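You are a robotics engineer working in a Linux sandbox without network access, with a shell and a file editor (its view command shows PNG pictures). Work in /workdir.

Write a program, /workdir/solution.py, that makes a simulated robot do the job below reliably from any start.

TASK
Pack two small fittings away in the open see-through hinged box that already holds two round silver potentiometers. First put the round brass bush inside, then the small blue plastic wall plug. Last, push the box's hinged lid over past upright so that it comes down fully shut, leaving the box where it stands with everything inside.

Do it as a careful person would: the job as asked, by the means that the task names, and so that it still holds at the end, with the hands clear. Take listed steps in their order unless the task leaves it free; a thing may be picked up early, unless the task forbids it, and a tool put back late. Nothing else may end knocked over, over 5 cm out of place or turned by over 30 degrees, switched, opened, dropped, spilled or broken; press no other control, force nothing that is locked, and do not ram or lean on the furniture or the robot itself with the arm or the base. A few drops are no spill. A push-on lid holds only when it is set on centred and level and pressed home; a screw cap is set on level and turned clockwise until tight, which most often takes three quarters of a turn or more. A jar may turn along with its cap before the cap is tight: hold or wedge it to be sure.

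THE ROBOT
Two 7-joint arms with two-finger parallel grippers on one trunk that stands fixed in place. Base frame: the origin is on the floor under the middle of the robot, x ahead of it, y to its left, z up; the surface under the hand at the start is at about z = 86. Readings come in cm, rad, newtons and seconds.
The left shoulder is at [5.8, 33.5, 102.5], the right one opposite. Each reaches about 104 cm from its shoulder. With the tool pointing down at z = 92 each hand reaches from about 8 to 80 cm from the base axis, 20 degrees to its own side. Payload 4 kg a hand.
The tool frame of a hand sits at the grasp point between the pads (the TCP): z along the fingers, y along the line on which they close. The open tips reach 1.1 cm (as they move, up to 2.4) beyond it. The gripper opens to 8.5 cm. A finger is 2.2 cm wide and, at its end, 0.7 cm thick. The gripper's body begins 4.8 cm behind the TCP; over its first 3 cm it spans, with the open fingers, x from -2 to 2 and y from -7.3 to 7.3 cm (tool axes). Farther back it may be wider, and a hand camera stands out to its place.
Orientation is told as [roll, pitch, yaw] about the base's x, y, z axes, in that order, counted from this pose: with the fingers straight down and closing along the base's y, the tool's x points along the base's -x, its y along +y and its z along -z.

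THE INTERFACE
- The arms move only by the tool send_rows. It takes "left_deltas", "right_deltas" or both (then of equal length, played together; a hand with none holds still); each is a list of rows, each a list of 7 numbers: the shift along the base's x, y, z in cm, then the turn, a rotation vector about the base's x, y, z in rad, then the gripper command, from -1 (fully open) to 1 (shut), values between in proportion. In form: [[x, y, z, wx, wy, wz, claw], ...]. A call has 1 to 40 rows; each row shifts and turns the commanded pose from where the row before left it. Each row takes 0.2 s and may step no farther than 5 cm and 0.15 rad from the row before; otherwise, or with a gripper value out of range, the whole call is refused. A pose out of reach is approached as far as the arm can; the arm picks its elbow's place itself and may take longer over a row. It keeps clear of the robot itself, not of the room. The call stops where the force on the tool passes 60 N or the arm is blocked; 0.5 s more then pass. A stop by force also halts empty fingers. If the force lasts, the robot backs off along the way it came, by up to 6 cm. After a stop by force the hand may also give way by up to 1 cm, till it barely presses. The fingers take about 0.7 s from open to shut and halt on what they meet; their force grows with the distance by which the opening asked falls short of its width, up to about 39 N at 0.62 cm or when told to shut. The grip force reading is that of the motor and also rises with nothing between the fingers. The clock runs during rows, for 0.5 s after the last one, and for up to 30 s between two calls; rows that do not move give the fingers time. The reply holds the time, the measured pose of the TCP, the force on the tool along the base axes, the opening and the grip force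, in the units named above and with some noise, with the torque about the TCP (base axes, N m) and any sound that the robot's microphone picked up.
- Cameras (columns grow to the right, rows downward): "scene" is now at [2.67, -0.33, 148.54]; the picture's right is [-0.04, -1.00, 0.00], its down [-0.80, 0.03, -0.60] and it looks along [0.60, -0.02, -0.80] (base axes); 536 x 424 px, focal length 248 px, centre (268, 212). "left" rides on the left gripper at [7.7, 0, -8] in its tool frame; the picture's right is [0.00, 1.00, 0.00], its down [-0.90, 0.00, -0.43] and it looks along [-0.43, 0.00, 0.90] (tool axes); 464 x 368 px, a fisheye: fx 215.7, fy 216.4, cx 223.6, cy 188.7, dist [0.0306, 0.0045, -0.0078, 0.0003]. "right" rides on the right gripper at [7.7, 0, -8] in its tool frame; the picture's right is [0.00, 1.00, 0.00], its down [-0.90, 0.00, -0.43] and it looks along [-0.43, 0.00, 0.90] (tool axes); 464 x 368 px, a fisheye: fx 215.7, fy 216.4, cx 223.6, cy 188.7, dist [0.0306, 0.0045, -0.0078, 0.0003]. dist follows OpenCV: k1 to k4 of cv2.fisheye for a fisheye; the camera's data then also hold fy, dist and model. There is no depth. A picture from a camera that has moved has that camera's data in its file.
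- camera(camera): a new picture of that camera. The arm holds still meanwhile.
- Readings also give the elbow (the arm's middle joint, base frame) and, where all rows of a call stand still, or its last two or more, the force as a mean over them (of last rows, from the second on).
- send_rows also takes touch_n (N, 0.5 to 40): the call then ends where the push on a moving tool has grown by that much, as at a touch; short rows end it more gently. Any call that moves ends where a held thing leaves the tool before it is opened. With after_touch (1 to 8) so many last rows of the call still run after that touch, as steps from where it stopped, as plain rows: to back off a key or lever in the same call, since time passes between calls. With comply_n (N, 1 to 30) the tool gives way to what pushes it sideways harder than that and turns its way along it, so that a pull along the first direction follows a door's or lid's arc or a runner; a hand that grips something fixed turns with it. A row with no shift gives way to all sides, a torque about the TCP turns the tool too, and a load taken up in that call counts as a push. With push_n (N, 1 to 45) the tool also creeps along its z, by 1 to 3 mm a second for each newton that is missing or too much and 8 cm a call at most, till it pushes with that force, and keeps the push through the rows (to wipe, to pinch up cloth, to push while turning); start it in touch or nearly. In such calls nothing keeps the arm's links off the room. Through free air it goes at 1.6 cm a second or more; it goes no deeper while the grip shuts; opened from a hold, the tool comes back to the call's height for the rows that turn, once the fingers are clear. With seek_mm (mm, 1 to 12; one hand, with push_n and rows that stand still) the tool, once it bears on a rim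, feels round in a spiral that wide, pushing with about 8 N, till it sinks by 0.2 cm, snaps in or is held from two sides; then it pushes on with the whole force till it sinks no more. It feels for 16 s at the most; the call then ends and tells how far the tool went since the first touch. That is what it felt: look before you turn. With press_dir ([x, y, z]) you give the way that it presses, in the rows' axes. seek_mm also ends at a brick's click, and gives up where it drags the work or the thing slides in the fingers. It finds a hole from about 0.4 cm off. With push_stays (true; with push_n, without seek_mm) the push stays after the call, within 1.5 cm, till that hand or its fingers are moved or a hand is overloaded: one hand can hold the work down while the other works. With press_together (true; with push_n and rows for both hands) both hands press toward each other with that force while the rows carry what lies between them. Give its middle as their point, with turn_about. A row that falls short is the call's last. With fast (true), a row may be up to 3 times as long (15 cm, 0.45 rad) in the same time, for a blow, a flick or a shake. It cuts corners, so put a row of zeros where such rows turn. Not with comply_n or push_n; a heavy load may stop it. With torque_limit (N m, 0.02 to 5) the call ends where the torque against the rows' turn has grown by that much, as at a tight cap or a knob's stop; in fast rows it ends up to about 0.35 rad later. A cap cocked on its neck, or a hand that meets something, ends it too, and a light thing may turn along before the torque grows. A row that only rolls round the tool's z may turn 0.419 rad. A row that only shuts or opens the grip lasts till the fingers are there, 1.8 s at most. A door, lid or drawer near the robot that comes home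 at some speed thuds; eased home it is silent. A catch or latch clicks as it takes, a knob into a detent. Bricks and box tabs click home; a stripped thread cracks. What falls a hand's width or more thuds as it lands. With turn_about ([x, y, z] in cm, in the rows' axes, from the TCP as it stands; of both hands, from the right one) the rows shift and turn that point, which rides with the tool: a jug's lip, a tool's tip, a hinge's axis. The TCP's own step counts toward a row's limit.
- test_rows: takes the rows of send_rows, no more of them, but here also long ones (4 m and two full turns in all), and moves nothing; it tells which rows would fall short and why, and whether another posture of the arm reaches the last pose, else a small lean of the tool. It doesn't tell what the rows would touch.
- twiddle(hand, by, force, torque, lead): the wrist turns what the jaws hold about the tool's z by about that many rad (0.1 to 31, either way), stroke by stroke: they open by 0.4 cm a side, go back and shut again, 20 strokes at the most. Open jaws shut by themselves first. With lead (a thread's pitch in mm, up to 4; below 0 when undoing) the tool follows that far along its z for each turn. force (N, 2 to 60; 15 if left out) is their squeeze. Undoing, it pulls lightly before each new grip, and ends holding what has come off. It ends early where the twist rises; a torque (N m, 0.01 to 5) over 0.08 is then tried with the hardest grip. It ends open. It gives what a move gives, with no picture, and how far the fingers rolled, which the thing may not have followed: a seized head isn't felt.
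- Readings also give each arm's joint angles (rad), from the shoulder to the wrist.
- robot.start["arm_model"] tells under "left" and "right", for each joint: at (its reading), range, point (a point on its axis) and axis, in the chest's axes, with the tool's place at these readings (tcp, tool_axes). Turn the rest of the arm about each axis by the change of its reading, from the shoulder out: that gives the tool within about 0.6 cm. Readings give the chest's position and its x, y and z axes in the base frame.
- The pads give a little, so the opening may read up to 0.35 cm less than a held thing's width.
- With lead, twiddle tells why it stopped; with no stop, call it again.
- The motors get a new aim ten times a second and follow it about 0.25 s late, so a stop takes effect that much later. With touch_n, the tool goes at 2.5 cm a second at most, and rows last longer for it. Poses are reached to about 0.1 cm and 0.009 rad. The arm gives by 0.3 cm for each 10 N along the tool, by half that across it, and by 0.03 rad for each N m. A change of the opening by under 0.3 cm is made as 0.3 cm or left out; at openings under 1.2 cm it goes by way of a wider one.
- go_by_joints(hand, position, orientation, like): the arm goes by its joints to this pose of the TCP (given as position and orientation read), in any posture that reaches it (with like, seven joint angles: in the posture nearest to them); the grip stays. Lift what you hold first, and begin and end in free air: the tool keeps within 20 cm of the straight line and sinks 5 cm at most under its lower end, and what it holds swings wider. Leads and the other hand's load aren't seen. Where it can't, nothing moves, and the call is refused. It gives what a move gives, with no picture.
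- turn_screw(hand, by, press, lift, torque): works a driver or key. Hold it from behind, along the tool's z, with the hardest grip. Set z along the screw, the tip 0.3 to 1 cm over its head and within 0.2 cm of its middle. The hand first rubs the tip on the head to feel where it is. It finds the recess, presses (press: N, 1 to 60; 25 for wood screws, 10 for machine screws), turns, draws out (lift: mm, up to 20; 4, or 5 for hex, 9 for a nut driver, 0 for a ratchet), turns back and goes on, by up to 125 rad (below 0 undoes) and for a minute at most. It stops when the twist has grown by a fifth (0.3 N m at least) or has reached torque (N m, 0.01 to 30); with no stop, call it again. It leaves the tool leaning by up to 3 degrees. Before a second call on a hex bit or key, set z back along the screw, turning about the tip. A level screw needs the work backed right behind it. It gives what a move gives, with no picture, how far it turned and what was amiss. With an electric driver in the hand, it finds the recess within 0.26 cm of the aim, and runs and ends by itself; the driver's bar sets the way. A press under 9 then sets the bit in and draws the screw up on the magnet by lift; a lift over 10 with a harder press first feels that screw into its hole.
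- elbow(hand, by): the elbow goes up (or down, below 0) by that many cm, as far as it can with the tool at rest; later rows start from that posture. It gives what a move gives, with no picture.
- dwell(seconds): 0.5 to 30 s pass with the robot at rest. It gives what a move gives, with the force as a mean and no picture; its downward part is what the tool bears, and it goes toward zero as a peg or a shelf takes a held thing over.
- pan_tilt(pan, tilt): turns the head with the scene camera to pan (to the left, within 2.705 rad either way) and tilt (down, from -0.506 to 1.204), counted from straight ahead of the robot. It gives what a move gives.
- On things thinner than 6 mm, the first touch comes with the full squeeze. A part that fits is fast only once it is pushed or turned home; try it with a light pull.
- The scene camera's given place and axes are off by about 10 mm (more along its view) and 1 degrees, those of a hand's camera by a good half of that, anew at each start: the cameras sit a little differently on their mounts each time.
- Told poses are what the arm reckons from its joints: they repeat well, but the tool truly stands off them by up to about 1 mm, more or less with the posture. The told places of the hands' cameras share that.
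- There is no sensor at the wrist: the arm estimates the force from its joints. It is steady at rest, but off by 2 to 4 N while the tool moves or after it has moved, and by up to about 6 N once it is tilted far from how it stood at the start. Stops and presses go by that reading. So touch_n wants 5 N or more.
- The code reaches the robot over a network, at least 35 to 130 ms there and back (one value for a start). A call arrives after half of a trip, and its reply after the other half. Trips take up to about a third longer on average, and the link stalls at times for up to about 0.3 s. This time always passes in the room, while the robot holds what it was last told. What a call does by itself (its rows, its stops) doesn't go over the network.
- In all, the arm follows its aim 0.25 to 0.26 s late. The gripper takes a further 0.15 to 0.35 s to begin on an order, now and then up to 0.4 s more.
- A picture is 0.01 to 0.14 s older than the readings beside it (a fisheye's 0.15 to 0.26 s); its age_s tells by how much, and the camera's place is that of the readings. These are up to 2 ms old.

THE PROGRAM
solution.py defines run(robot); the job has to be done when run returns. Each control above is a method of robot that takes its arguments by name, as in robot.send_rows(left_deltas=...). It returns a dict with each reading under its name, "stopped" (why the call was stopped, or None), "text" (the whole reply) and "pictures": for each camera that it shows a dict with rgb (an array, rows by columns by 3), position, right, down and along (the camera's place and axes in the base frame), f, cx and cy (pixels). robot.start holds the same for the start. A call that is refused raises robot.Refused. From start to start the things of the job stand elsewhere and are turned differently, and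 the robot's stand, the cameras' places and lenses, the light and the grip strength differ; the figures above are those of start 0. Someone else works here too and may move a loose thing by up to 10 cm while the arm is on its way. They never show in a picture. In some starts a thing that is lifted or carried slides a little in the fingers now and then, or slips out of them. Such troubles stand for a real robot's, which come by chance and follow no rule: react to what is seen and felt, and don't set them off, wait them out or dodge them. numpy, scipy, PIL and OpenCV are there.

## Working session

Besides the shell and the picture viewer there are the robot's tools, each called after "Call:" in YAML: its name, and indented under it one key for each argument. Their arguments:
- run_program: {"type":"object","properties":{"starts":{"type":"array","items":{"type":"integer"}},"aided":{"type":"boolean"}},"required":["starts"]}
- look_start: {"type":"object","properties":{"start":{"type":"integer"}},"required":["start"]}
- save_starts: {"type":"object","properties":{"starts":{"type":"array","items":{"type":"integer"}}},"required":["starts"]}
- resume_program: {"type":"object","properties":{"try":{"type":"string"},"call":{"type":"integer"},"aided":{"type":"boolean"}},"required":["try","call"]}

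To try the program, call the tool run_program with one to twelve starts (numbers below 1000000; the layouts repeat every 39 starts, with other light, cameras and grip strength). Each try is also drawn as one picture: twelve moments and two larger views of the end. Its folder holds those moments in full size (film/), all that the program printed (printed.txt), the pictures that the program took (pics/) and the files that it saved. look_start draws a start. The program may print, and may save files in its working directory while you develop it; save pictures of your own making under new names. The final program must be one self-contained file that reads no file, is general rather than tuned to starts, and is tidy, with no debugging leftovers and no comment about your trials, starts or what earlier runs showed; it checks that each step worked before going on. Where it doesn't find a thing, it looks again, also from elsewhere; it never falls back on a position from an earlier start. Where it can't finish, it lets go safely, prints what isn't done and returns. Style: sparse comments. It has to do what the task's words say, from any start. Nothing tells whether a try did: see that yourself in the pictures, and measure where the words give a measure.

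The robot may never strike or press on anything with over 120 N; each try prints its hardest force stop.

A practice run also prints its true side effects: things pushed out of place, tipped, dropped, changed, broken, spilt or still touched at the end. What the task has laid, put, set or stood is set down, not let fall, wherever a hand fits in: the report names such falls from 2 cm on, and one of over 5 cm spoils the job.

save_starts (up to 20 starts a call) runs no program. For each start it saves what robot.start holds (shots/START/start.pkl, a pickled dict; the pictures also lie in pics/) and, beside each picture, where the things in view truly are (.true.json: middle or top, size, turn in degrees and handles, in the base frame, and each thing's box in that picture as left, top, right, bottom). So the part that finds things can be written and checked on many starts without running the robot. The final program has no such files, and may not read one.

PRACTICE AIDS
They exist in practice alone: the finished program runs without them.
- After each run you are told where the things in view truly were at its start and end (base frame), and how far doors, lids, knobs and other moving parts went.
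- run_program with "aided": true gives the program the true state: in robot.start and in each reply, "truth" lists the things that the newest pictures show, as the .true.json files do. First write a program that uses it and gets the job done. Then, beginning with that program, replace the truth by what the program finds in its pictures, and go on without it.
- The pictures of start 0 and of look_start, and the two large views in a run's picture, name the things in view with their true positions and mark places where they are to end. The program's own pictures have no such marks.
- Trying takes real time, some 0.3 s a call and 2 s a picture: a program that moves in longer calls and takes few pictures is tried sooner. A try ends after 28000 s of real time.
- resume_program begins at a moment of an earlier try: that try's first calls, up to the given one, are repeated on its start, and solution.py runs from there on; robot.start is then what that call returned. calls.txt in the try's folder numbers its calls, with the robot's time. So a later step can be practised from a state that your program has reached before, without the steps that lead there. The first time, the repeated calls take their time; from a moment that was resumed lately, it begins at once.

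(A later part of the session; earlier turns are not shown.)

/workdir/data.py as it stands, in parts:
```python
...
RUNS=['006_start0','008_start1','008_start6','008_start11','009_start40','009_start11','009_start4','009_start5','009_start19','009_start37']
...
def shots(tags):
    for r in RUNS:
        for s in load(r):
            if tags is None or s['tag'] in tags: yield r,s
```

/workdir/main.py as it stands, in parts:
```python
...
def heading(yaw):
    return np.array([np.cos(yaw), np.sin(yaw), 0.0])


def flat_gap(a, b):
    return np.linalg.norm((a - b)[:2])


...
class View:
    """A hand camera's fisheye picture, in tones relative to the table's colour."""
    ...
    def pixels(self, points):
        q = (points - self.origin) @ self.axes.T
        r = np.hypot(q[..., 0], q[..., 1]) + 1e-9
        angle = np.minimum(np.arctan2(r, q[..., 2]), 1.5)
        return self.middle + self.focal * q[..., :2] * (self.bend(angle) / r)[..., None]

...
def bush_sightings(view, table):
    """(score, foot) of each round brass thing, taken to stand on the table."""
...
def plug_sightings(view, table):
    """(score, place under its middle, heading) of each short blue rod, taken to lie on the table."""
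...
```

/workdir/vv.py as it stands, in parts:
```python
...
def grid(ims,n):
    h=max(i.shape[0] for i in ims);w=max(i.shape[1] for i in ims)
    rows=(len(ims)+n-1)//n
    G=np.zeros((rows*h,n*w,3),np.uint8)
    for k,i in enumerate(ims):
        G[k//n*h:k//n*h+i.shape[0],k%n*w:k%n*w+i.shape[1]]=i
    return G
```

```bash
cd /workdir && ls runs | tail -5; for s in 2 7; do echo == $s; cut -c1-260 runs/010_start$s/printed.txt | grep -v '^\.\.\.'; done; ls runs/010_start2
```

```text
009_start4
009_start40
009_start5
010_start2
010_start7
== 2
   feel<feel_table<find_box left STOP goal [50.07  7.74 85.41] tcp [50.06  7.81 88.37] tip h -0.04 open 0.0 [-0.4, -0.6, -0.7] stopped in row 14 (left hand): the force on the tool changed by as muc 17.6 []
   feel<feel_table<find_box left STOP goal [50.07  7.74 85.41] tcp [50.04  7.8  88.37] tip h -0.04 open 0.0 [-2.2, -1.1, -0.8] stopped in row 6 (left hand): the force on the tool changed by as much 20.4 []
[2] feel_table None 85.96 Box[62.17  7.68 85.96] 0.0 (0.84 [61.42 22.44 86.  ])
[5] fit_mount [ 0.08 -0.89  0.48 -0.01  0.01 -0.01] 
[5] fit_box (Box[61.87  7.88 85.96] 0.0 [0.69 0.76 0.78 0.83]) 
[5] bush_in_space ((0.84 [60.83 22.87 85.93]) (0.84 [60.86 22.91 85.89]) (0.82 [60.86 22.89 85.89])) 
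[5] inspect  left Box[61.87  7.88 85.96] 0.0 bush (0.84 [60.83 22.87 85.93]) plug (0.77 [44.02 37.84 85.96] 1.72)
[5] lid_tint 0.01 
[5] lid_tint 0.02 
[7] home_in ([60.86 22.92 85.96] R[0.   0.   0.15]) 
   grip<stow_bush<pack left ok goal [60.86 22.92 89.61] tcp [60.84 22.9  89.65] tip h 1.25 open 2.48 [-2.5, -0.1, -2.1]  47.7 []
[9] fit_box (Box[61.87  7.93 85.96] 0.0 [0.23 0.36 0.82 0.86]) 
[9] carry True 
   feel<stow_bush<pack left STOP goal [60.87  7.88 89.45] tcp [60.89  7.87 90.04] tip h 1.64 open 2.48 [-1.4, 0.2, -1.1] stopped in row 16 (left hand): the force on the tool changed by as muc 60.1 []
[9] stow_bush (0.77 [44.02 37.84 85.96] 1.72) 
[12] fit_box (Box[61.92  7.88 85.96] 0.0 [0.76 0.77 0.78 0.87]) 
[12] bush_in_space ((0.57 [60.91  7.73 86.32]) (0.31 [60.2   8.18 87.59])) 
[12] inspect  left Box[61.92  7.88 85.96] 0.0 bush (0.57 [60.91  7.73 86.32]) plug (0.85 [58.95 -8.34 85.96] 1.58)
[14] home_in ([58.9  -8.21 85.96] R[0.   0.   1.57]) 
   feel<stow_plug<pack left STOP goal [58.9  -8.21 87.8 ] tcp [58.92 -8.12 88.42] tip h -0.02 open 1.47 [-2.2, 0.8, -1.9] stopped in row 11 (left hand): the force on the tool changed by as muc 86.6 []
   grip<stow_plug<pack left ok goal [58.92 -8.12 88.52] tcp [58.94 -8.14 88.55] tip h 0.12 open 0.44 [-1.8, -0.7, -2.4]  88.7 []
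[15] fit_box (Box[61.92  7.83 85.96] -0.7 [0.   0.45 0.75 0.76]) 
[15] carry True 
   feel<stow_plug<pack left STOP goal [62.85  7.88 90.26] tcp [62.38  7.82 92.22] tip h 3.88 open 0.44 [-0.1, 0.3, -1.6] stopped in row 6 (left hand): the force on the tool changed by as much 99.2 []
   feel<stow_plug<pack left STOP goal [62.43  7.88 90.25] tcp [62.37  7.93 90.69] tip h 2.35 open 0.44 [-0.3, -0.2, -1.7] stopped in row 12 (left hand): the force on the tool changed by as muc 104.0 []
[15] stow_plug None 
[18] fit_box (Box[61.87  7.88 85.96] 0.0 [0.69 0.77 0.8  0.87]) 
[18] bush_in_space ((0.51 [59.93  7.29 87.29])) 
[18] inspect  left Box[61.87  7.88 85.96] 0.0 bush (0.51 [59.93  7.29 87.29]) plug (0.76 [63.57  7.87 85.96] 1.78)
   feel<push_lid<shut_lid left STOP goal [60.92  7.88 91.6 ] tcp [60.94  7.94 92.45] tip h 4.06 open 0.0 [-2.1, -1.5, -1.6] stopped in row 9 (left hand): the force on the tool changed by as much 139.9 ['heard: thud']
[18] push_lid 3.95 
[21] fit_box (Box[61.87  7.83 85.96] 0.0 [0.52 0.76 0.82 0.85]) 
[21] bush_in_space ((0.39 [60.02  7.34 87.24])) 
[21] inspect  left Box[61.87  7.83 85.96] 0.0 bush (0.39 [60.02  7.34 87.24]) plug (0.72 [43.9  37.87 85.96] 1.72)
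Done: the bush and the wall plug are in the box and its lid is shut.
== 7
   feel<feel_table<find_box left STOP goal [39.47 -5.55 85.41] tcp [39.46 -5.51 88.38] tip h -0.03 open 0.0 [0.5, 0.9, 1.2] stopped in row 14 (left hand): the force on the tool changed by as muc 14.3 []
   feel<feel_table<find_box left STOP goal [39.47 -5.55 85.41] tcp [39.45 -5.52 88.4 ] tip h -0.01 open 0.0 [1.3, 0.1, 0.0] stopped in row 5 (left hand): the force on the tool changed by as much 16.9 []
[2] feel_table None 85.98 Box[50.6  -0.97 85.98] 0.0 (0.78 [50.59 13.01 86.  ])
[5] fit_mount [-0.22 -0.15  0.55 -0.01  0.01 -0.01] 
[5] fit_box (Box[52.05 -1.97 85.98] 0.0 [0.83 0.86 0.88 0.89]) 
[5] bush_in_space ((0.89 [51.02 13.06 85.95]) (0.89 [51.04 13.08 85.93]) (0.87 [51.03 13.07 85.94])) 
[5] inspect  left Box[52.05 -1.97 85.98] 0.0 bush (0.89 [51.02 13.06 85.95]) plug (0.89 [ 49.09 -18.19  85.98] 1.57)
[5] lid_tint 0.00 
[5] lid_tint 0.04 
[7] home_in None 
[7] stow_bush (0.89 [51.02 13.06 85.95]) 
[10] fit_box (Box[52.05 -1.97 85.98] 0.0 [0.84 0.86 0.89 0.9 ]) 
[10] bush_in_space ((0.89 [58.78  9.08 85.97]) (0.89 [58.79  9.08 85.96]) (0.87 [58.8   9.08 85.95])) 
[10] inspect  left Box[52.05 -1.97 85.98] 0.0 bush (0.89 [58.79  9.08 85.96]) plug (0.87 [ 49.09 -18.2   85.98] 1.57)
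[12] home_in ([58.79  9.11 85.98] R[0.   0.   0.75]) 
   grip<stow_bush<pack left ok goal [58.79  9.11 89.63] tcp [58.77  9.17 89.63] tip h 1.23 open 2.44 [1.0, -1.8, -0.4]  64.4 []
[14] fit_box (Box[52.05 -1.92 85.98] 0.0 [0.1  0.74 0.9  0.91]) 
[14] carry True 
   feel<stow_bush<pack left STOP goal [51.05 -1.97 89.43] tcp [51.06 -1.98 90.05] tip h 1.65 open 2.44 [1.0, -1.5, -0.9] stopped in row 16 (left hand): the force on the tool changed by as muc 77.9 []
[14] stow_bush (0.87 [ 49.09 -18.2   85.98] 1.57) 
[17] fit_mount [-0.16 -0.3   0.43  0.01  0.    0.01] 
[17] fit_box (Box[51.9  -1.92 85.98] 0.0 [0.75 0.79 0.81 0.86]) 
[17] bush_in_space ((0.55 [50.97 -1.87 86.13]) (0.32 [50.13 -1.59 87.33]) (0.38 [50.16 -2.04 87.35])) 
[17] inspect  right Box[51.9  -1.92 85.98] 0.0 bush (0.55 [50.97 -1.87 86.13]) plug (0.88 [ 48.89 -18.26  85.98] 1.58)
[19] home_in ([ 48.95 -18.24  85.98] R[ 0.    0.   -1.56]) 
   feel<stow_plug<pack right STOP goal [ 48.95 -18.24  87.82] tcp [ 48.88 -18.21  88.45] tip h 0.01 open 1.51 [0.9, -0.7, 0.6] stopped in row 10 (right hand): the force on the tool changed by as mu 111.0 []
   grip<stow_plug<pack right ok goal [ 48.88 -18.21  88.55] tcp [ 48.87 -18.22  88.56] tip h 0.13 open 0.45 [1.0, -0.8, 0.0]  113.5 []
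[20] fit_box (Box[51.85 -1.92 85.98] 0.0 [-0.    0.43  0.71  0.83]) 
[20] carry True 
[20] stow_plug None 
[23] fit_box (Box[52.   -1.92 85.98] 0.7 [0.73 0.77 0.83 0.87]) 
[23] bush_in_space ((0.51 [51.   -1.89 86.12]) (0.37 [50.33 -2.55 87.54])) 
[23] inspect  right Box[52.   -1.92 85.98] 0.7 bush (0.51 [51.   -1.89 86.12]) plug (0.86 [54.19 -2.01 85.98] 1.54)
   feel<push_lid<shut_lid right STOP goal [51.15 -1.93 91.59] tcp [51.14 -1.9  92.45] tip h 4.05 open 0.0 [-0.6, -0.2, 1.2] stopped in row 8 (right hand): the force on the tool changed by as muc 161.8 ['heard: thud']
[23] push_lid 3.96 
[26] fit_box (Box[52.   -1.92 85.98] 0.7 [0.71 0.78 0.84 0.84]) 
[26] bush_in_space ((0.41 [50.99 -1.92 86.18]) (0.28 [50.39 -2.55 87.44]) (0.28 [50.38 -2.55 87.45])) 
[26] inspect  right Box[52.   -1.92 85.98] 0.7 bush (0.41 [50.99 -1.92 86.18]) plug (0.86 [54.43 -1.79 85.98] 1.54)
Done: the bush and the wall plug are in the box and its lid is shut.
calls.txt
film
film.png
pics
printed.txt
shots.pkl
solution.py
```

View /workdir/runs/010_start2/film.png

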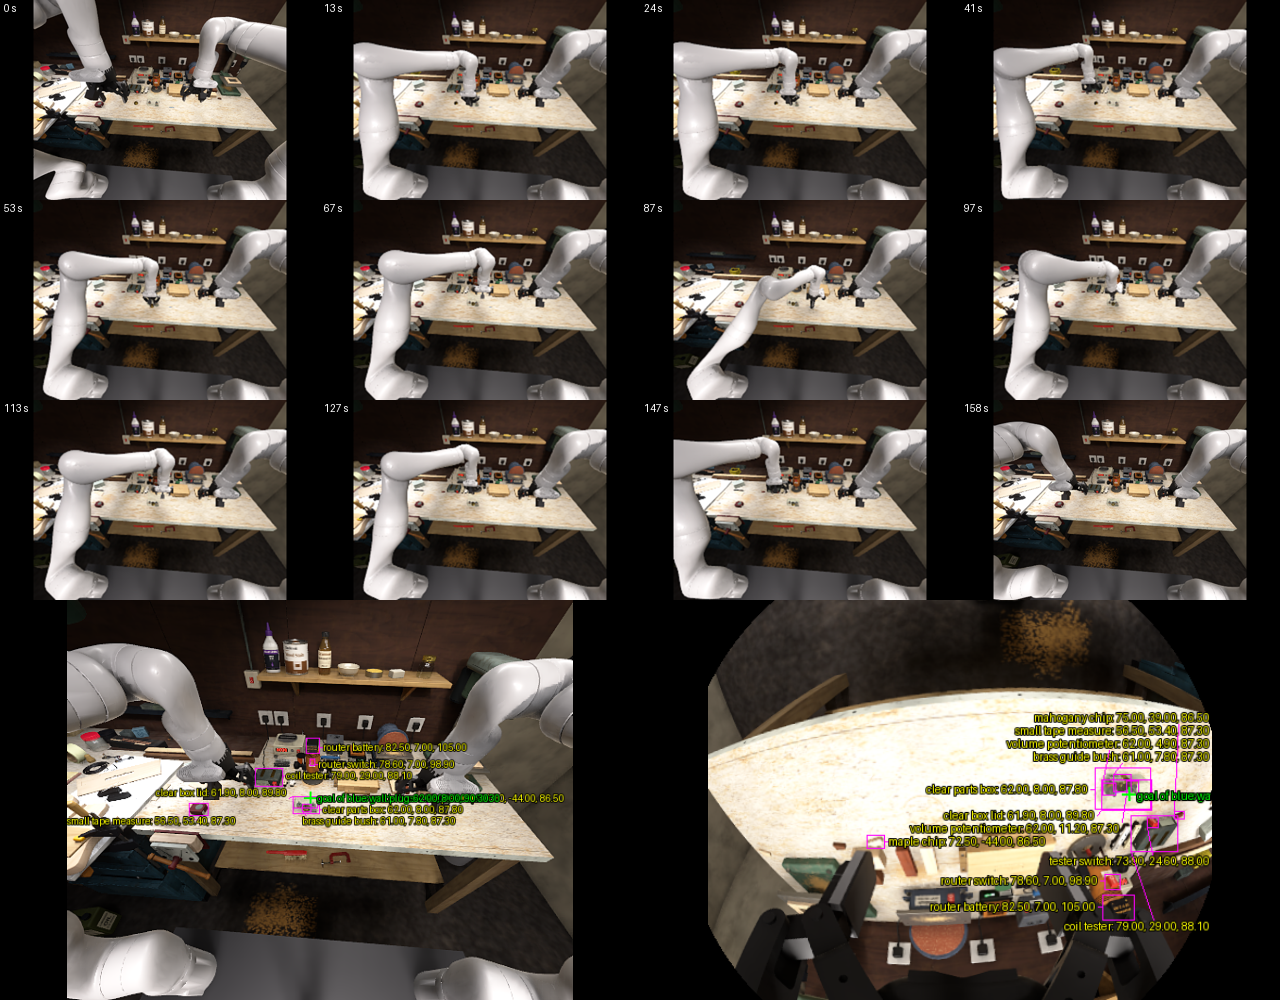

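```bash
cd /workdir && sed -n 45,62p runs/010_start2/calls.txt | cut -c1-420; ls runs/010_start2/pics | head -40; cat data.py; cat vv.py
```

```text
45 82.3 s send_rows
46 82.3 s camera
47 83.9 s send_rows
48 86.6 s send_rows
49 87.5 s send_rows
50 88.7 s send_rows
51 89.8 s send_rows
52 92.0 s send_rows
53 94.3 s send_rows
54 96.3 s send_rows
55 96.3 s camera
56 97.5 s send_rows
57 99.2 s send_rows
58 100.1 s send_rows
59 101.1 s send_rows
60 104.0 s send_rows
61 105.2 s send_rows
62 107.3 s send_rows
000_left.json
000_left.png
000_right.json
000_right.png
000_scene.json
000_scene.png
005_left.json
005_left.png
006_right.json
006_right.png
018_left.json
018_left.png
021_left.json
021_left.png
023_left.json
023_left.png
026_left.json
026_left.png
028_left.json
028_left.png
031_left.json
031_left.png
039_left.json
039_left.png
048_left.json
048_left.png
050_left.json
050_left.png
053_left.json
053_left.png
056_left.json
056_left.png
058_left.json
058_left.png
069_left.json
069_left.png
082_left.json
082_left.png
084_left.json
084_left.png
import pickle,glob
RUNS=['006_start0','008_start1','008_start6','008_start11','009_start40','009_start11','009_start4','009_start5','009_start19','009_start37']
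def load(r): return pickle.load(open(f'runs/{r}/shots.pkl','rb'))
def tr(s,n):
    for t in s['truth']:
        if t['name']==n: return t
import numpy as np
from scipy.spatial.transform import Rotation as Rot
def mk(s,mount=None):
    from see import View
    return View(s['pic'],s['at'],Rot.from_rotvec(s['turn']),s['opening'],np.zeros(6) if mount is None else mount)
import json
def starts():
    for k in range(39):
        s=pickle.load(open(f'shots/{k}/start.pkl','rb'))
        T=json.load(open(f'shots/{k}/pics/000_scene.true.json'))['things']
        for h in('left','right'):
            T2=json.load(open(f'shots/{k}/pics/000_{h}.true.json'))['things']
            yield f's{k}',dict(tag='start',hand=h,pic=s['pictures'][h],at=np.array(s[h+'_position']),turn=Rot.from_euler('xyz',s[h+'_orientation']).as_rotvec(),opening=s[h+'_opening'],truth=T2+T)
def shots(tags):
    for r in RUNS:
        for s in load(r):
            if tags is None or s['tag'] in tags: yield r,s
import cv2,numpy as np,sys
def up(p,s=2,crop=None):
    im=cv2.imread(p)
    if crop: im=im[crop[1]:crop[3],crop[0]:crop[2]]
    return cv2.resize(im,None,fx=s,fy=s,interpolation=cv2.INTER_CUBIC)
def grid(ims,n):
    h=max(i.shape[0] for i in ims);w=max(i.shape[1] for i in ims)
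    rows=(len(ims)+n-1)//n
    G=np.zeros((rows*h,n*w,3),np.uint8)
    for k,i in enumerate(ims):
        G[k//n*h:k//n*h+i.shape[0],k%n*w:k%n*w+i.shape[1]]=i
    return G
```

```bash
cd /workdir && cat > d2.py <<'E'
import pickle,glob,numpy as np,cv2,importlib
import main as M
from scipy.spatial.transform import Rotation as Rot
from vv import grid
np.set_printoptions(precision=2,suppress=True,linewidth=200)
def load(r): return pickle.load(open(f'runs/{r}/shots.pkl','rb'))
def tr(s,n):
    for t in s['truth'] or []:
        if t['name']==n: return t
def mounts(L):
    m={}
    for s in L:
        if s['mount'] is not None: m[s['hand']]=s['mount']
    return m
def mk(s,m): return M.View(s['pic'],s['at'],Rot.from_rotvec(s['turn']),s['opening'],m.get(s['hand'],np.zeros(6)))
def crop(v,p,half=45,s=4,marks=()):
    c=v.pixels(np.array(p,float))
    im=cv2.cvtColor(v.pic['rgb'],cv2.COLOR_RGB2BGR)
    A=np.array([[s,0,-s*(c[0]-half)],[0,s,-s*(c[1]-half)]],float)
    o=cv2.warpAffine(im,A,(2*half*s,2*half*s),flags=cv2.INTER_CUBIC)
    for pts,col in marks:
        for q in v.pixels(np.array(pts,float)).reshape(-1,2):
            q=A@np.r_[q,1]; cv2.circle(o,(int(q[0]),int(q[1])),1,col,-1)
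    return o
def bush_pts(foot):
    circle=np.array([M.heading(a) for a in np.linspace(0,2*np.pi,24,endpoint=False)])
    return foot+np.concatenate([r*circle+h*M.UP for r,h in M.BUSH_RINGS])
E
cat > e1.py <<'E'
from d2 import *
ims=[]
for r in('010_start2','010_start7'):
    L=load(r);m=mounts(L)
    for k,s in enumerate(L):
        if s['tag'].startswith('inspect') and k>8:
            v=mk(s,m); b=tr(s,'clear parts box'); bu=tr(s,'brass guide bush')
            S=M.bush_sightings(v,s['table'])
            print(r,k,[(round(a,2),p) for a,p in S], bu and bu.get('middle'))
            if bu and abs(bu['middle'][0]-b['middle'][0])<3 and abs(bu['middle'][1]-b['middle'][1])<3:
                ims.append(crop(v,b['middle'],half=50,s=3,marks=[(bush_pts(p),(0,0,255)) for a,p in S]))
cv2.imwrite('v/a.png',grid(ims,6))
print(L[0]['truth'][0])
E
python e1.py
```

```text
010_start2 9 [(np.float32(0.65), array([61.1 ,  7.88, 85.96])), (np.float32(0.2), array([ 75.76, -23.97,  85.96])), (np.float32(0.16), array([77.69, -5.15, 85.96]))] NoneTraceback (most recent call last):
  File "/workdir/e1.py", line 10, in <module>
    if bu and abs(bu['middle'][0]-b['middle'][0])<3 and abs(bu['middle'][1]-b['middle'][1])<3:
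                  ~~^^^^^^^^^^
KeyError: 'middle'
```

View /workdir/v/a.png

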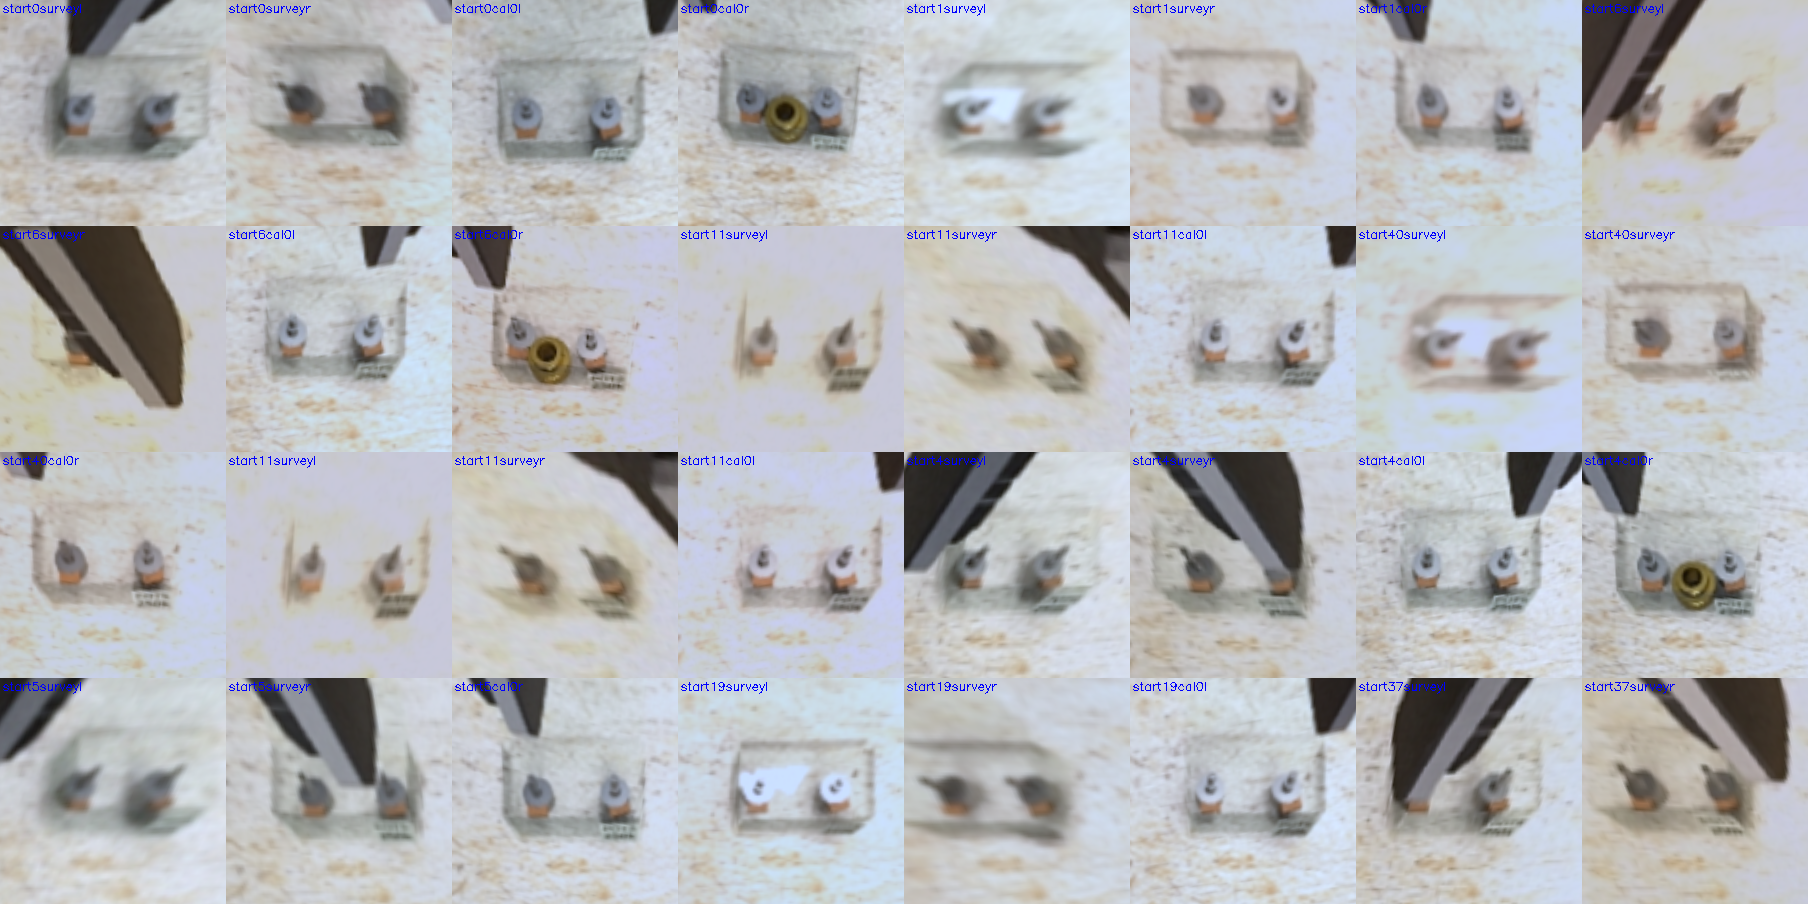

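```bash
cd /workdir && python - <<'E'
from d2 import *
L=load('010_start2')
for t in L[12]['truth']: 
    if any(w in t['name'] for w in('box','bush','plug')): print(t)
E
```

```text
{'name': 'brass guide bush', 'centre': [61.1, 7.9, 87.3], 'size': [3.5, 3.3, 1.8], 'yaw': -99.0, 'tilt': 0, 'foot_top_z': [86.4, 88.2]}
{'name': 'clear parts box', 'centre': [62.0, 8.0, 87.8], 'size': [10.5, 6.2, 3.6], 'yaw': -90.0, 'tilt': 0, 'foot_top_z': [86.0, 89.6]}
{'name': 'blue wall plug', 'centre': [59.0, -8.3, 86.2], 'size': [4.6, 0.4, 0.5], 'yaw': -90.0, 'tilt': 0, 'foot_top_z': [86.0, 86.5]}
{'name': 'clear box lid', 'centre': [66.8, 8.0, 92.5], 'handles': [[68.5, 8.0, 95.5]], 'moves': 'turns', 'axis': [0.0, 1.0, 0.0], 'pivot': [65.1, 8.0, 89.7], 'now': 120.0, 'shut_open': [0.0, 120.0]}
```

```bash
cd /workdir && sed -i "s/'middle'/'centre'/g" e1.py && python e1.py
```

```text
010_start2 9 [(np.float32(0.65), array([61.1 ,  7.88, 85.96])), (np.float32(0.2), array([ 75.76, -23.97,  85.96])), (np.float32(0.16), array([77.69, -5.15, 85.96]))] [61.1, 7.9, 87.3]
010_start2 10 [(np.float32(0.49), array([61.16,  7.6 , 85.96])), (np.float32(0.18), array([43.31, 20.09, 85.96])), (np.float32(0.18), array([43.39, 13.37, 85.96])), (np.float32(0.16), array([75.5 , -6.73, 85.96]))] [61.1, 7.9, 87.3]
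010_start2 11 [(np.float32(0.12), array([60.07,  8.27, 85.96]))] [61.1, 7.9, 87.3]
010_start2 15 [(np.float32(0.59), array([61.05,  7.87, 85.96])), (np.float32(0.19), array([ 75.79, -23.83,  85.96])), (np.float32(0.15), array([77.71, -5.32, 85.96]))] [61.0, 7.8, 87.3]
010_start2 16 [(np.float32(0.42), array([60.43,  6.84, 85.96])), (np.float32(0.19), array([43.2 , 20.1 , 85.96])), (np.float32(0.15), array([43.33, 13.94, 85.96])), (np.float32(0.16), array([75.18, -6.56, 85.96]))] [61.0, 7.8, 87.3]
010_start2 17 [(np.float32(0.12), array([59.96,  8.2 , 85.96]))] [61.0, 7.8, 87.3]
010_start2 18 [(np.float32(0.43), array([61.07,  7.89, 85.96])), (np.float32(0.15), array([77.65, -5.23, 85.96])), (np.float32(0.19), array([ 75.8 , -23.99,  85.96]))] [61.0, 7.8, 87.3]
010_start2 19 [(np.float32(0.36), array([60.55,  6.9 , 85.96])), (np.float32(0.18), array([43.32, 20.03, 85.96])), (np.float32(0.12), array([43.53, 13.7 , 85.96])), (np.float32(0.12), array([86.13, -6.86, 85.96]))] [61.0, 7.8, 87.3]
010_start2 20 [(np.float32(0.1), array([59.98,  8.24, 85.96])), (np.float32(0.1), array([59.99,  8.26, 85.96])), (np.float32(0.1), array([59.98,  8.25, 85.96])), (np.float32(0.1), array([59.98,  8.24, 85.96]))] [61.0, 7.8, 87.3]
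010_start7 9 [(np.float32(0.88), array([58.78,  9.06, 85.98])), (np.float32(0.17), array([75.01, 18.94, 85.98]))] [58.8, 9.0, 86.9]
010_start7 14 [(np.float32(0.49), array([51.06, -1.93, 85.98])), (np.float32(0.25), array([ 65.57, -17.01,  85.98]))] [50.9, -2.0, 87.3]
010_start7 15 [(np.float32(0.62), array([51.06, -1.82, 85.98])), (np.float32(0.21), array([33.46, -2.46, 85.98]))] [50.9, -2.0, 87.3]
010_start7 16 [(np.float32(0.22), array([ 66.59, -15.92,  85.98])), (np.float32(0.15), array([49.9 , -1.78, 85.98]))] [50.9, -2.0, 87.3]
010_start7 20 [(np.float32(0.42), array([51.07, -1.95, 85.98])), (np.float32(0.22), array([ 65.49, -16.89,  85.98]))] [51.0, -2.0, 87.3]
010_start7 21 [(np.float32(0.59), array([51.1 , -1.84, 85.98])), (np.float32(0.22), array([33.39, -2.55, 85.98]))] [51.0, -2.0, 87.3]
010_start7 22 [(np.float32(0.22), array([ 66.62, -15.9 ,  85.98])), (np.float32(0.14), array([50.34, -2.79, 85.98]))] [51.0, -2.0, 87.3]
010_start7 23 [(np.float32(0.4), array([51.14, -2.01, 85.98]))] [51.0, -2.0, 87.3]
010_start7 24 [(np.float32(0.43), array([51.09, -1.85, 85.98])), (np.float32(0.23), array([33.41, -2.37, 85.98]))] [51.0, -2.0, 87.3]
010_start7 25 [(np.float32(0.23), array([ 66.51, -15.91,  85.98])), (np.float32(0.13), array([50.4 , -2.81, 85.98])), (np.float32(0.13), array([50.39, -2.81, 85.98]))] [51.0, -2.0, 87.3]
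{'name': 'brass guide bush', 'centre': [51.0, 13.0, 86.9], 'size': [3.5, 3.3, 1.8], 'yaw': -90.0, 'tilt': 0, 'foot_top_z': [86.0, 87.8]}
```

View /workdir/v/a.png

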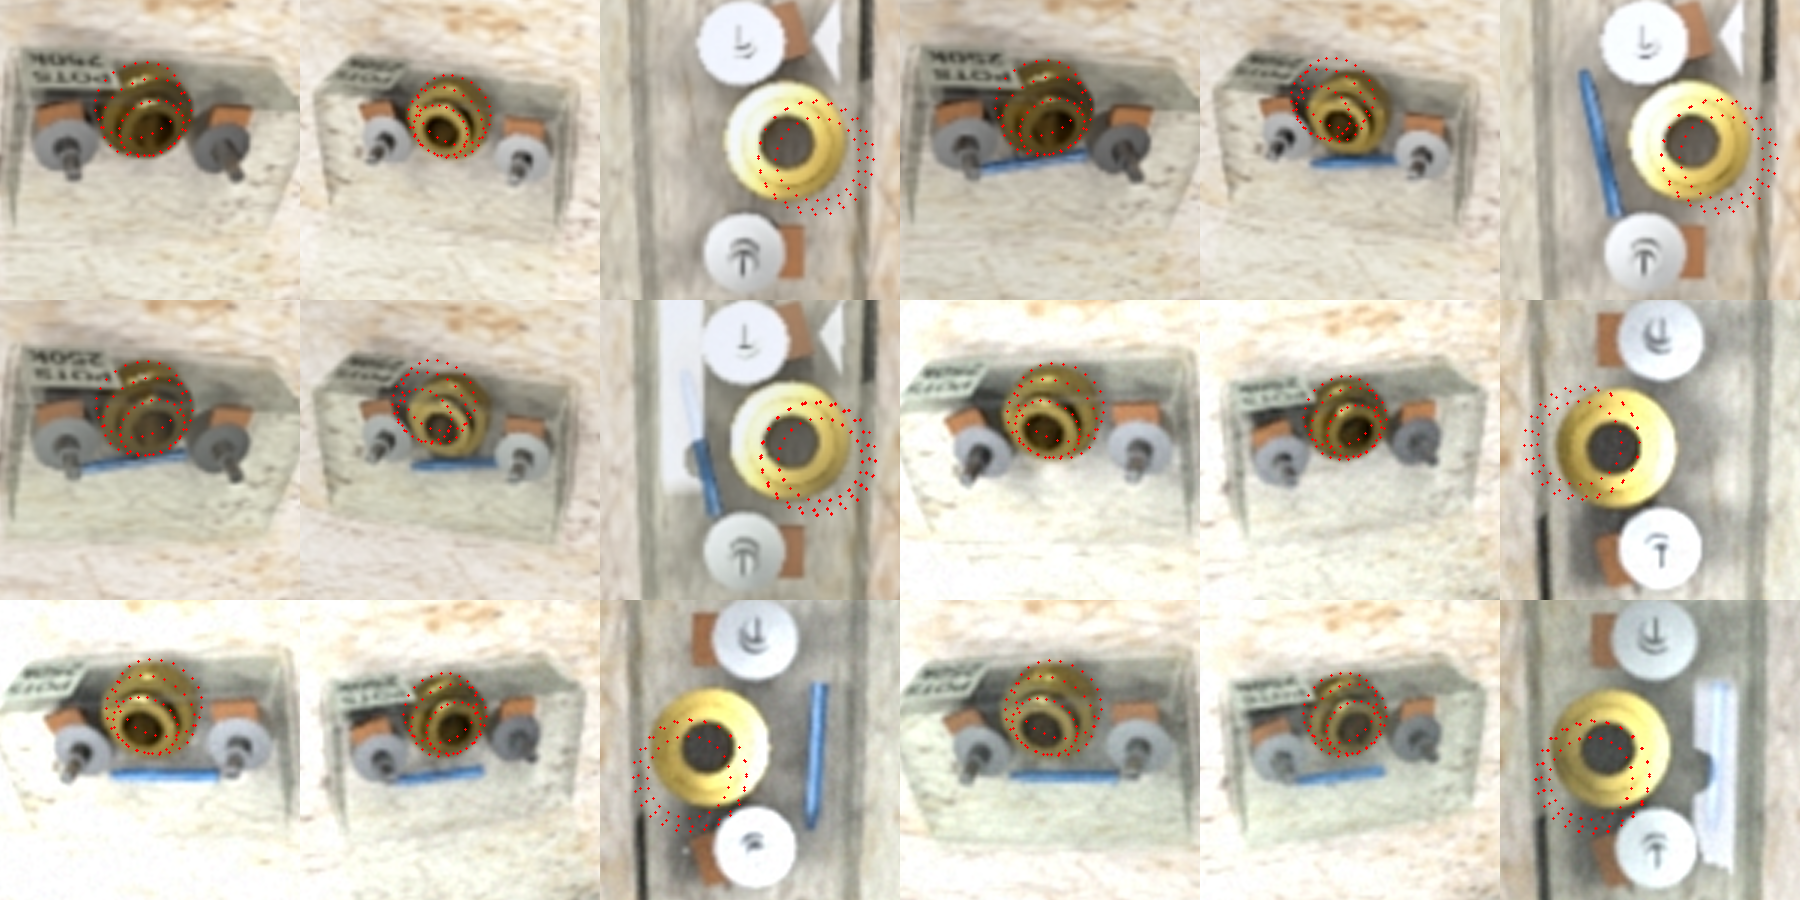

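```bash
cd /workdir && cat > e2.py <<'E'
from d2 import *
ims=[]
for r in('010_start2','010_start7'):
    L=load(r);m=mounts(L)
    for k,s in enumerate(L):
        if s['tag'].startswith('inspect') or k<2:
            v=mk(s,m); pl=[tr(x,'blue wall plug') for x in L[k::-1] if tr(x,'blue wall plug')]
            S=M.plug_sightings(v,s['table'])
            print(r,k,[(round(float(a),2),p[:2]) for a,p,_ in S], pl and pl[0]['centre'])
            for a,p,_ in S:
                if a>0.35 and pl and M.flat_gap(p,np.array(pl[0]['centre']))>2:
                    o=crop(v,p,half=50,s=3,marks=[([p],(0,0,255))]); cv2.putText(o,f'{r[4:]} {k} {a:.2f}',(3,15),0,0.5,(0,0,255)); ims.append(o)
cv2.imwrite('v/a.png',grid(ims,5))
E
python e2.py
```

```text
010_start2 0 [(0.39, array([59.04, -8.53])), (0.38, array([37.  , 57.06]))] [59.0, -8.3, 86.2]
010_start2 1 [(0.4, array([59.53, -7.95]))] [59.0, -8.3, 86.2]
010_start2 2 [(0.76, array([59. , -8.4]))] [59.0, -8.3, 86.2]
010_start2 3 [(0.77, array([44.02, 37.84])), (0.74, array([58.97, -8.52]))] [59.0, -8.3, 86.2]
010_start2 4 [] [59.0, -8.3, 86.2]
010_start2 9 [(0.85, array([58.95, -8.34]))] [59.0, -8.3, 86.2]
010_start2 10 [(0.73, array([43.9 , 37.87])), (0.73, array([58.97, -8.52]))] [59.0, -8.3, 86.2]
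010_start2 11 [] [59.0, -8.3, 86.2]
010_start2 15 [(0.77, array([63.84,  8.21]))] [63.6, 7.9, 86.6]
010_start2 16 [(0.79, array([63.68,  7.61])), (0.7, array([43.78, 37.87]))] [63.6, 7.9, 86.6]
010_start2 17 [(0.76, array([63.57,  7.87]))] [63.6, 7.9, 86.6]
010_start2 18 [(0.63, array([63.82,  8.21]))] [63.6, 7.9, 86.6]
010_start2 19 [(0.72, array([43.9 , 37.87])), (0.72, array([63.82,  7.6 ]))] [63.6, 7.9, 86.6]
010_start2 20 [(0.34, array([63.58,  7.9 ]))] [63.6, 7.9, 86.6]
010_start7 0 [(0.61, array([35.61, 59.19]))] [49.0, -18.3, 86.2]
010_start7 1 [(0.63, array([ 48.93, -18.13])), (0.21, array([34.4,  2.4]))] [49.0, -18.3, 86.2]
010_start7 2 [(0.89, array([ 49.09, -18.19]))] [49.0, -18.3, 86.2]
010_start7 3 [(0.86, array([ 49.08, -18.21])), (0.51, array([33.76, 28.74]))] [49.0, -18.3, 86.2]
010_start7 4 [] [49.0, -18.3, 86.2]
010_start7 7 [(0.87, array([ 49.09, -18.2 ]))] [49.0, -18.3, 86.2]
010_start7 8 [(0.87, array([ 49.07, -18.21])), (0.83, array([34.51, 28.85]))] [49.0, -18.3, 86.2]
010_start7 9 [] [49.0, -18.3, 86.2]
010_start7 14 [(0.79, array([ 48.96, -18.27]))] [49.0, -18.3, 86.2]
010_start7 15 [(0.83, array([ 48.94, -18.18]))] [49.0, -18.3, 86.2]
010_start7 16 [(0.88, array([ 48.89, -18.26]))] [49.0, -18.3, 86.2]
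010_start7 20 [(0.95, array([54.5 , -2.37]))] [54.2, -2.3, 86.6]
010_start7 21 [(0.88, array([54.43, -1.81]))] [54.2, -2.3, 86.6]
010_start7 22 [(0.86, array([54.19, -2.01]))] [54.2, -2.3, 86.6]
010_start7 23 [(0.84, array([54.57, -2.33]))] [54.2, -2.3, 86.6]
010_start7 24 [(0.86, array([54.43, -1.79]))] [54.2, -2.3, 86.6]
010_start7 25 [(0.24, array([54.22, -2.2 ]))] [54.2, -2.3, 86.6]
```

View /workdir/v/a.png

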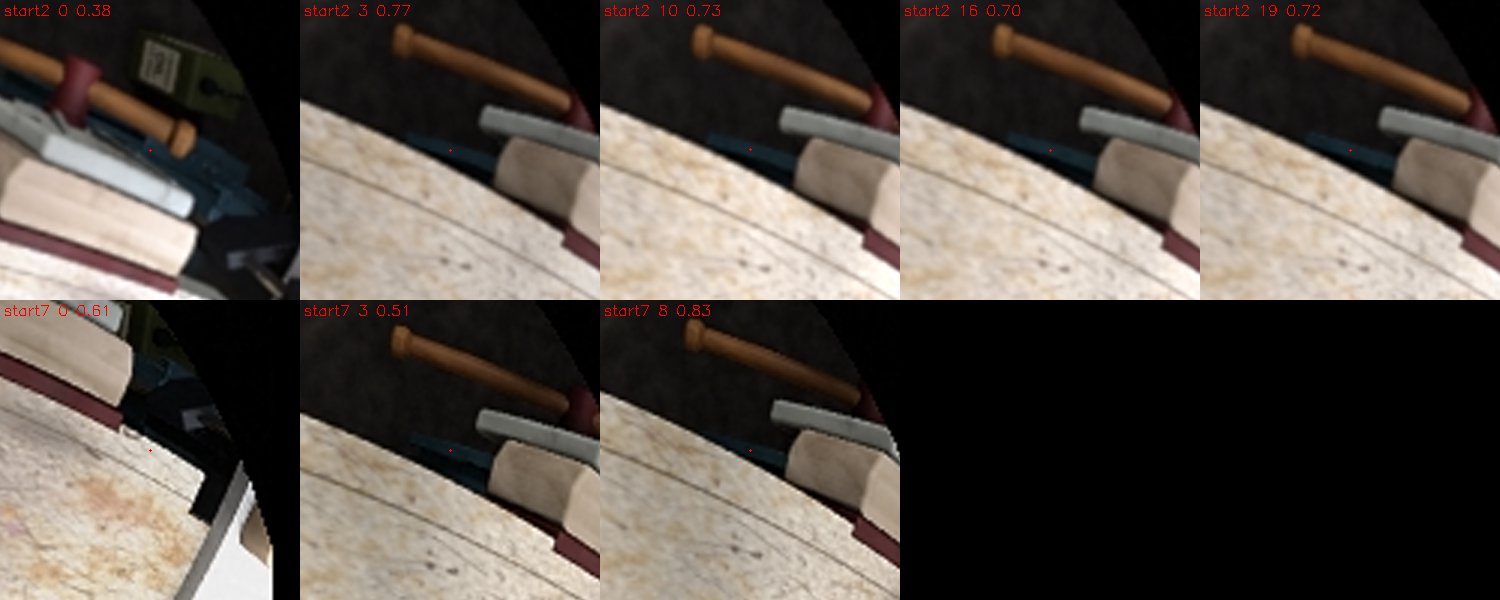

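```bash
cd /workdir && cat c11.py; python -c "
import pickle;m=pickle.load(open('mounts.pkl','rb'));print(list(m.items())[:3])
from d2 import *
import collections
from data import RUNS
c=collections.Counter(s['tag'] for r in RUNS for s in load(r));print(c)
L=load('010_start2')
for t in L[12]['truth']: 
    if 'potent' in t['name']: print(t)
"; nproc
```

```text
from data import *
from see import *
import time,sys
np.set_printoptions(precision=2,suppress=True,linewidth=200)
M=pickle.load(open('mounts.pkl','rb'))
what=sys.argv[1]; name={'bush':'brass guide bush','plug':'blue wall plug'}[what]
for tag in sys.argv[2:]:
  E=[];B=[];miss=[]
  for r,s in (starts() if tag=='start' else shots([tag])):
    if r in('008_start11','008_start1'): continue
    v=mk(s,M.get((r,s['hand']))); t=tr(s,name)
    if not t: continue
    c=np.array(t['centre']); vis=v.sample(v.clear,(c+[[0,2,0],[0,-2,0],[0,0,0]])[None]).min()>.99 and np.linalg.norm(v.origin-c)<50
    z=t['foot_top_z'][0]
    S=bush_sightings(v,z) if what=='bush' else plug_sightings(v,z)
    good=[g for g in S if np.linalg.norm((g[1]-c)[:2])<2.5]
    B+=[(round(float(g[0]),2),r,tuple((g[1]-c)[:2].round().tolist()),*np.round(g[3:],1).tolist()) for g in S if np.linalg.norm((g[1]-c)[:2])>=2.5]
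    if good:
        g=good[0]; E.append([g[0],*(g[1]-c)[:2]]+([(np.degrees(g[2])-t['yaw']+90)%180-90,g[3]] if what=='plug' else []))
    elif vis: miss.append(r)
  print(tag,len(E),'missed',miss,'bad',sorted(B)[::-1][:4])
  if E: print((np.array(E).T if len(E)<=14 else np.percentile(E,[0,5,50,95,100],axis=0).T))
[(('006_start0', 'left'), array([-0.32969255,  0.39525021,  0.65719681, -0.00215473,  0.00943771,
       -0.00288348])), (('006_start0', 'right'), array([ 0.13102928, -0.29265094, -1.11035371,  0.00998037, -0.0089139 ,
       -0.00532919])), (('008_start1', 'right'), array([ 0.13816683, -0.08389445, -0.62213441,  0.01083261, -0.00447821,
       -0.0106431 ]))]
Counter({'survey': 20, 'bush1': 18, 'bush0': 16, 'bush2': 16, 'bush_held0': 16, 'bush_held1': 16, 'cal0': 14, 'cal1': 14, 'cal2': 14, 'bush_held2': 13, 'plug1': 13, 'plug0': 12, 'plug2': 12, 'plug_held0': 12, 'plug_held1': 12, 'plug_held2': 12, 'plug_held3': 12, 'bush_held3': 12, 'bush_in': 10, 'plug_in': 10, 'lid0': 10, 'lid1': 10, 'lid2': 10, 'lid3': 10, 'bush_down': 8, 'bush_left': 8, 'plug_down': 8, 'plug_rel': 8, 'bush_lost': 8, 'plug_lost': 4, 'end': 1})
{'name': 'potentiometer shaft', 'centre': [62.3, 5.0, 88.7], 'moves': 'turns', 'axis': [0.0, 0.0, -1.0], 'pivot': [62.3, 5.0, 88.3], 'now': 0.0, 'shut_open': [0.0, 300.0]}
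{'name': 'volume potentiometer', 'centre': [62.0, 4.9, 87.3], 'size': [2.4, 3.0, 1.9], 'yaw': -74.0, 'tilt': 0, 'foot_top_z': [86.4, 88.3]}
{'name': 'volume potentiometer', 'centre': [62.0, 11.2, 87.3], 'size': [2.4, 3.0, 1.9], 'yaw': -90.0, 'tilt': 0, 'foot_top_z': [86.4, 88.3]}
2
```

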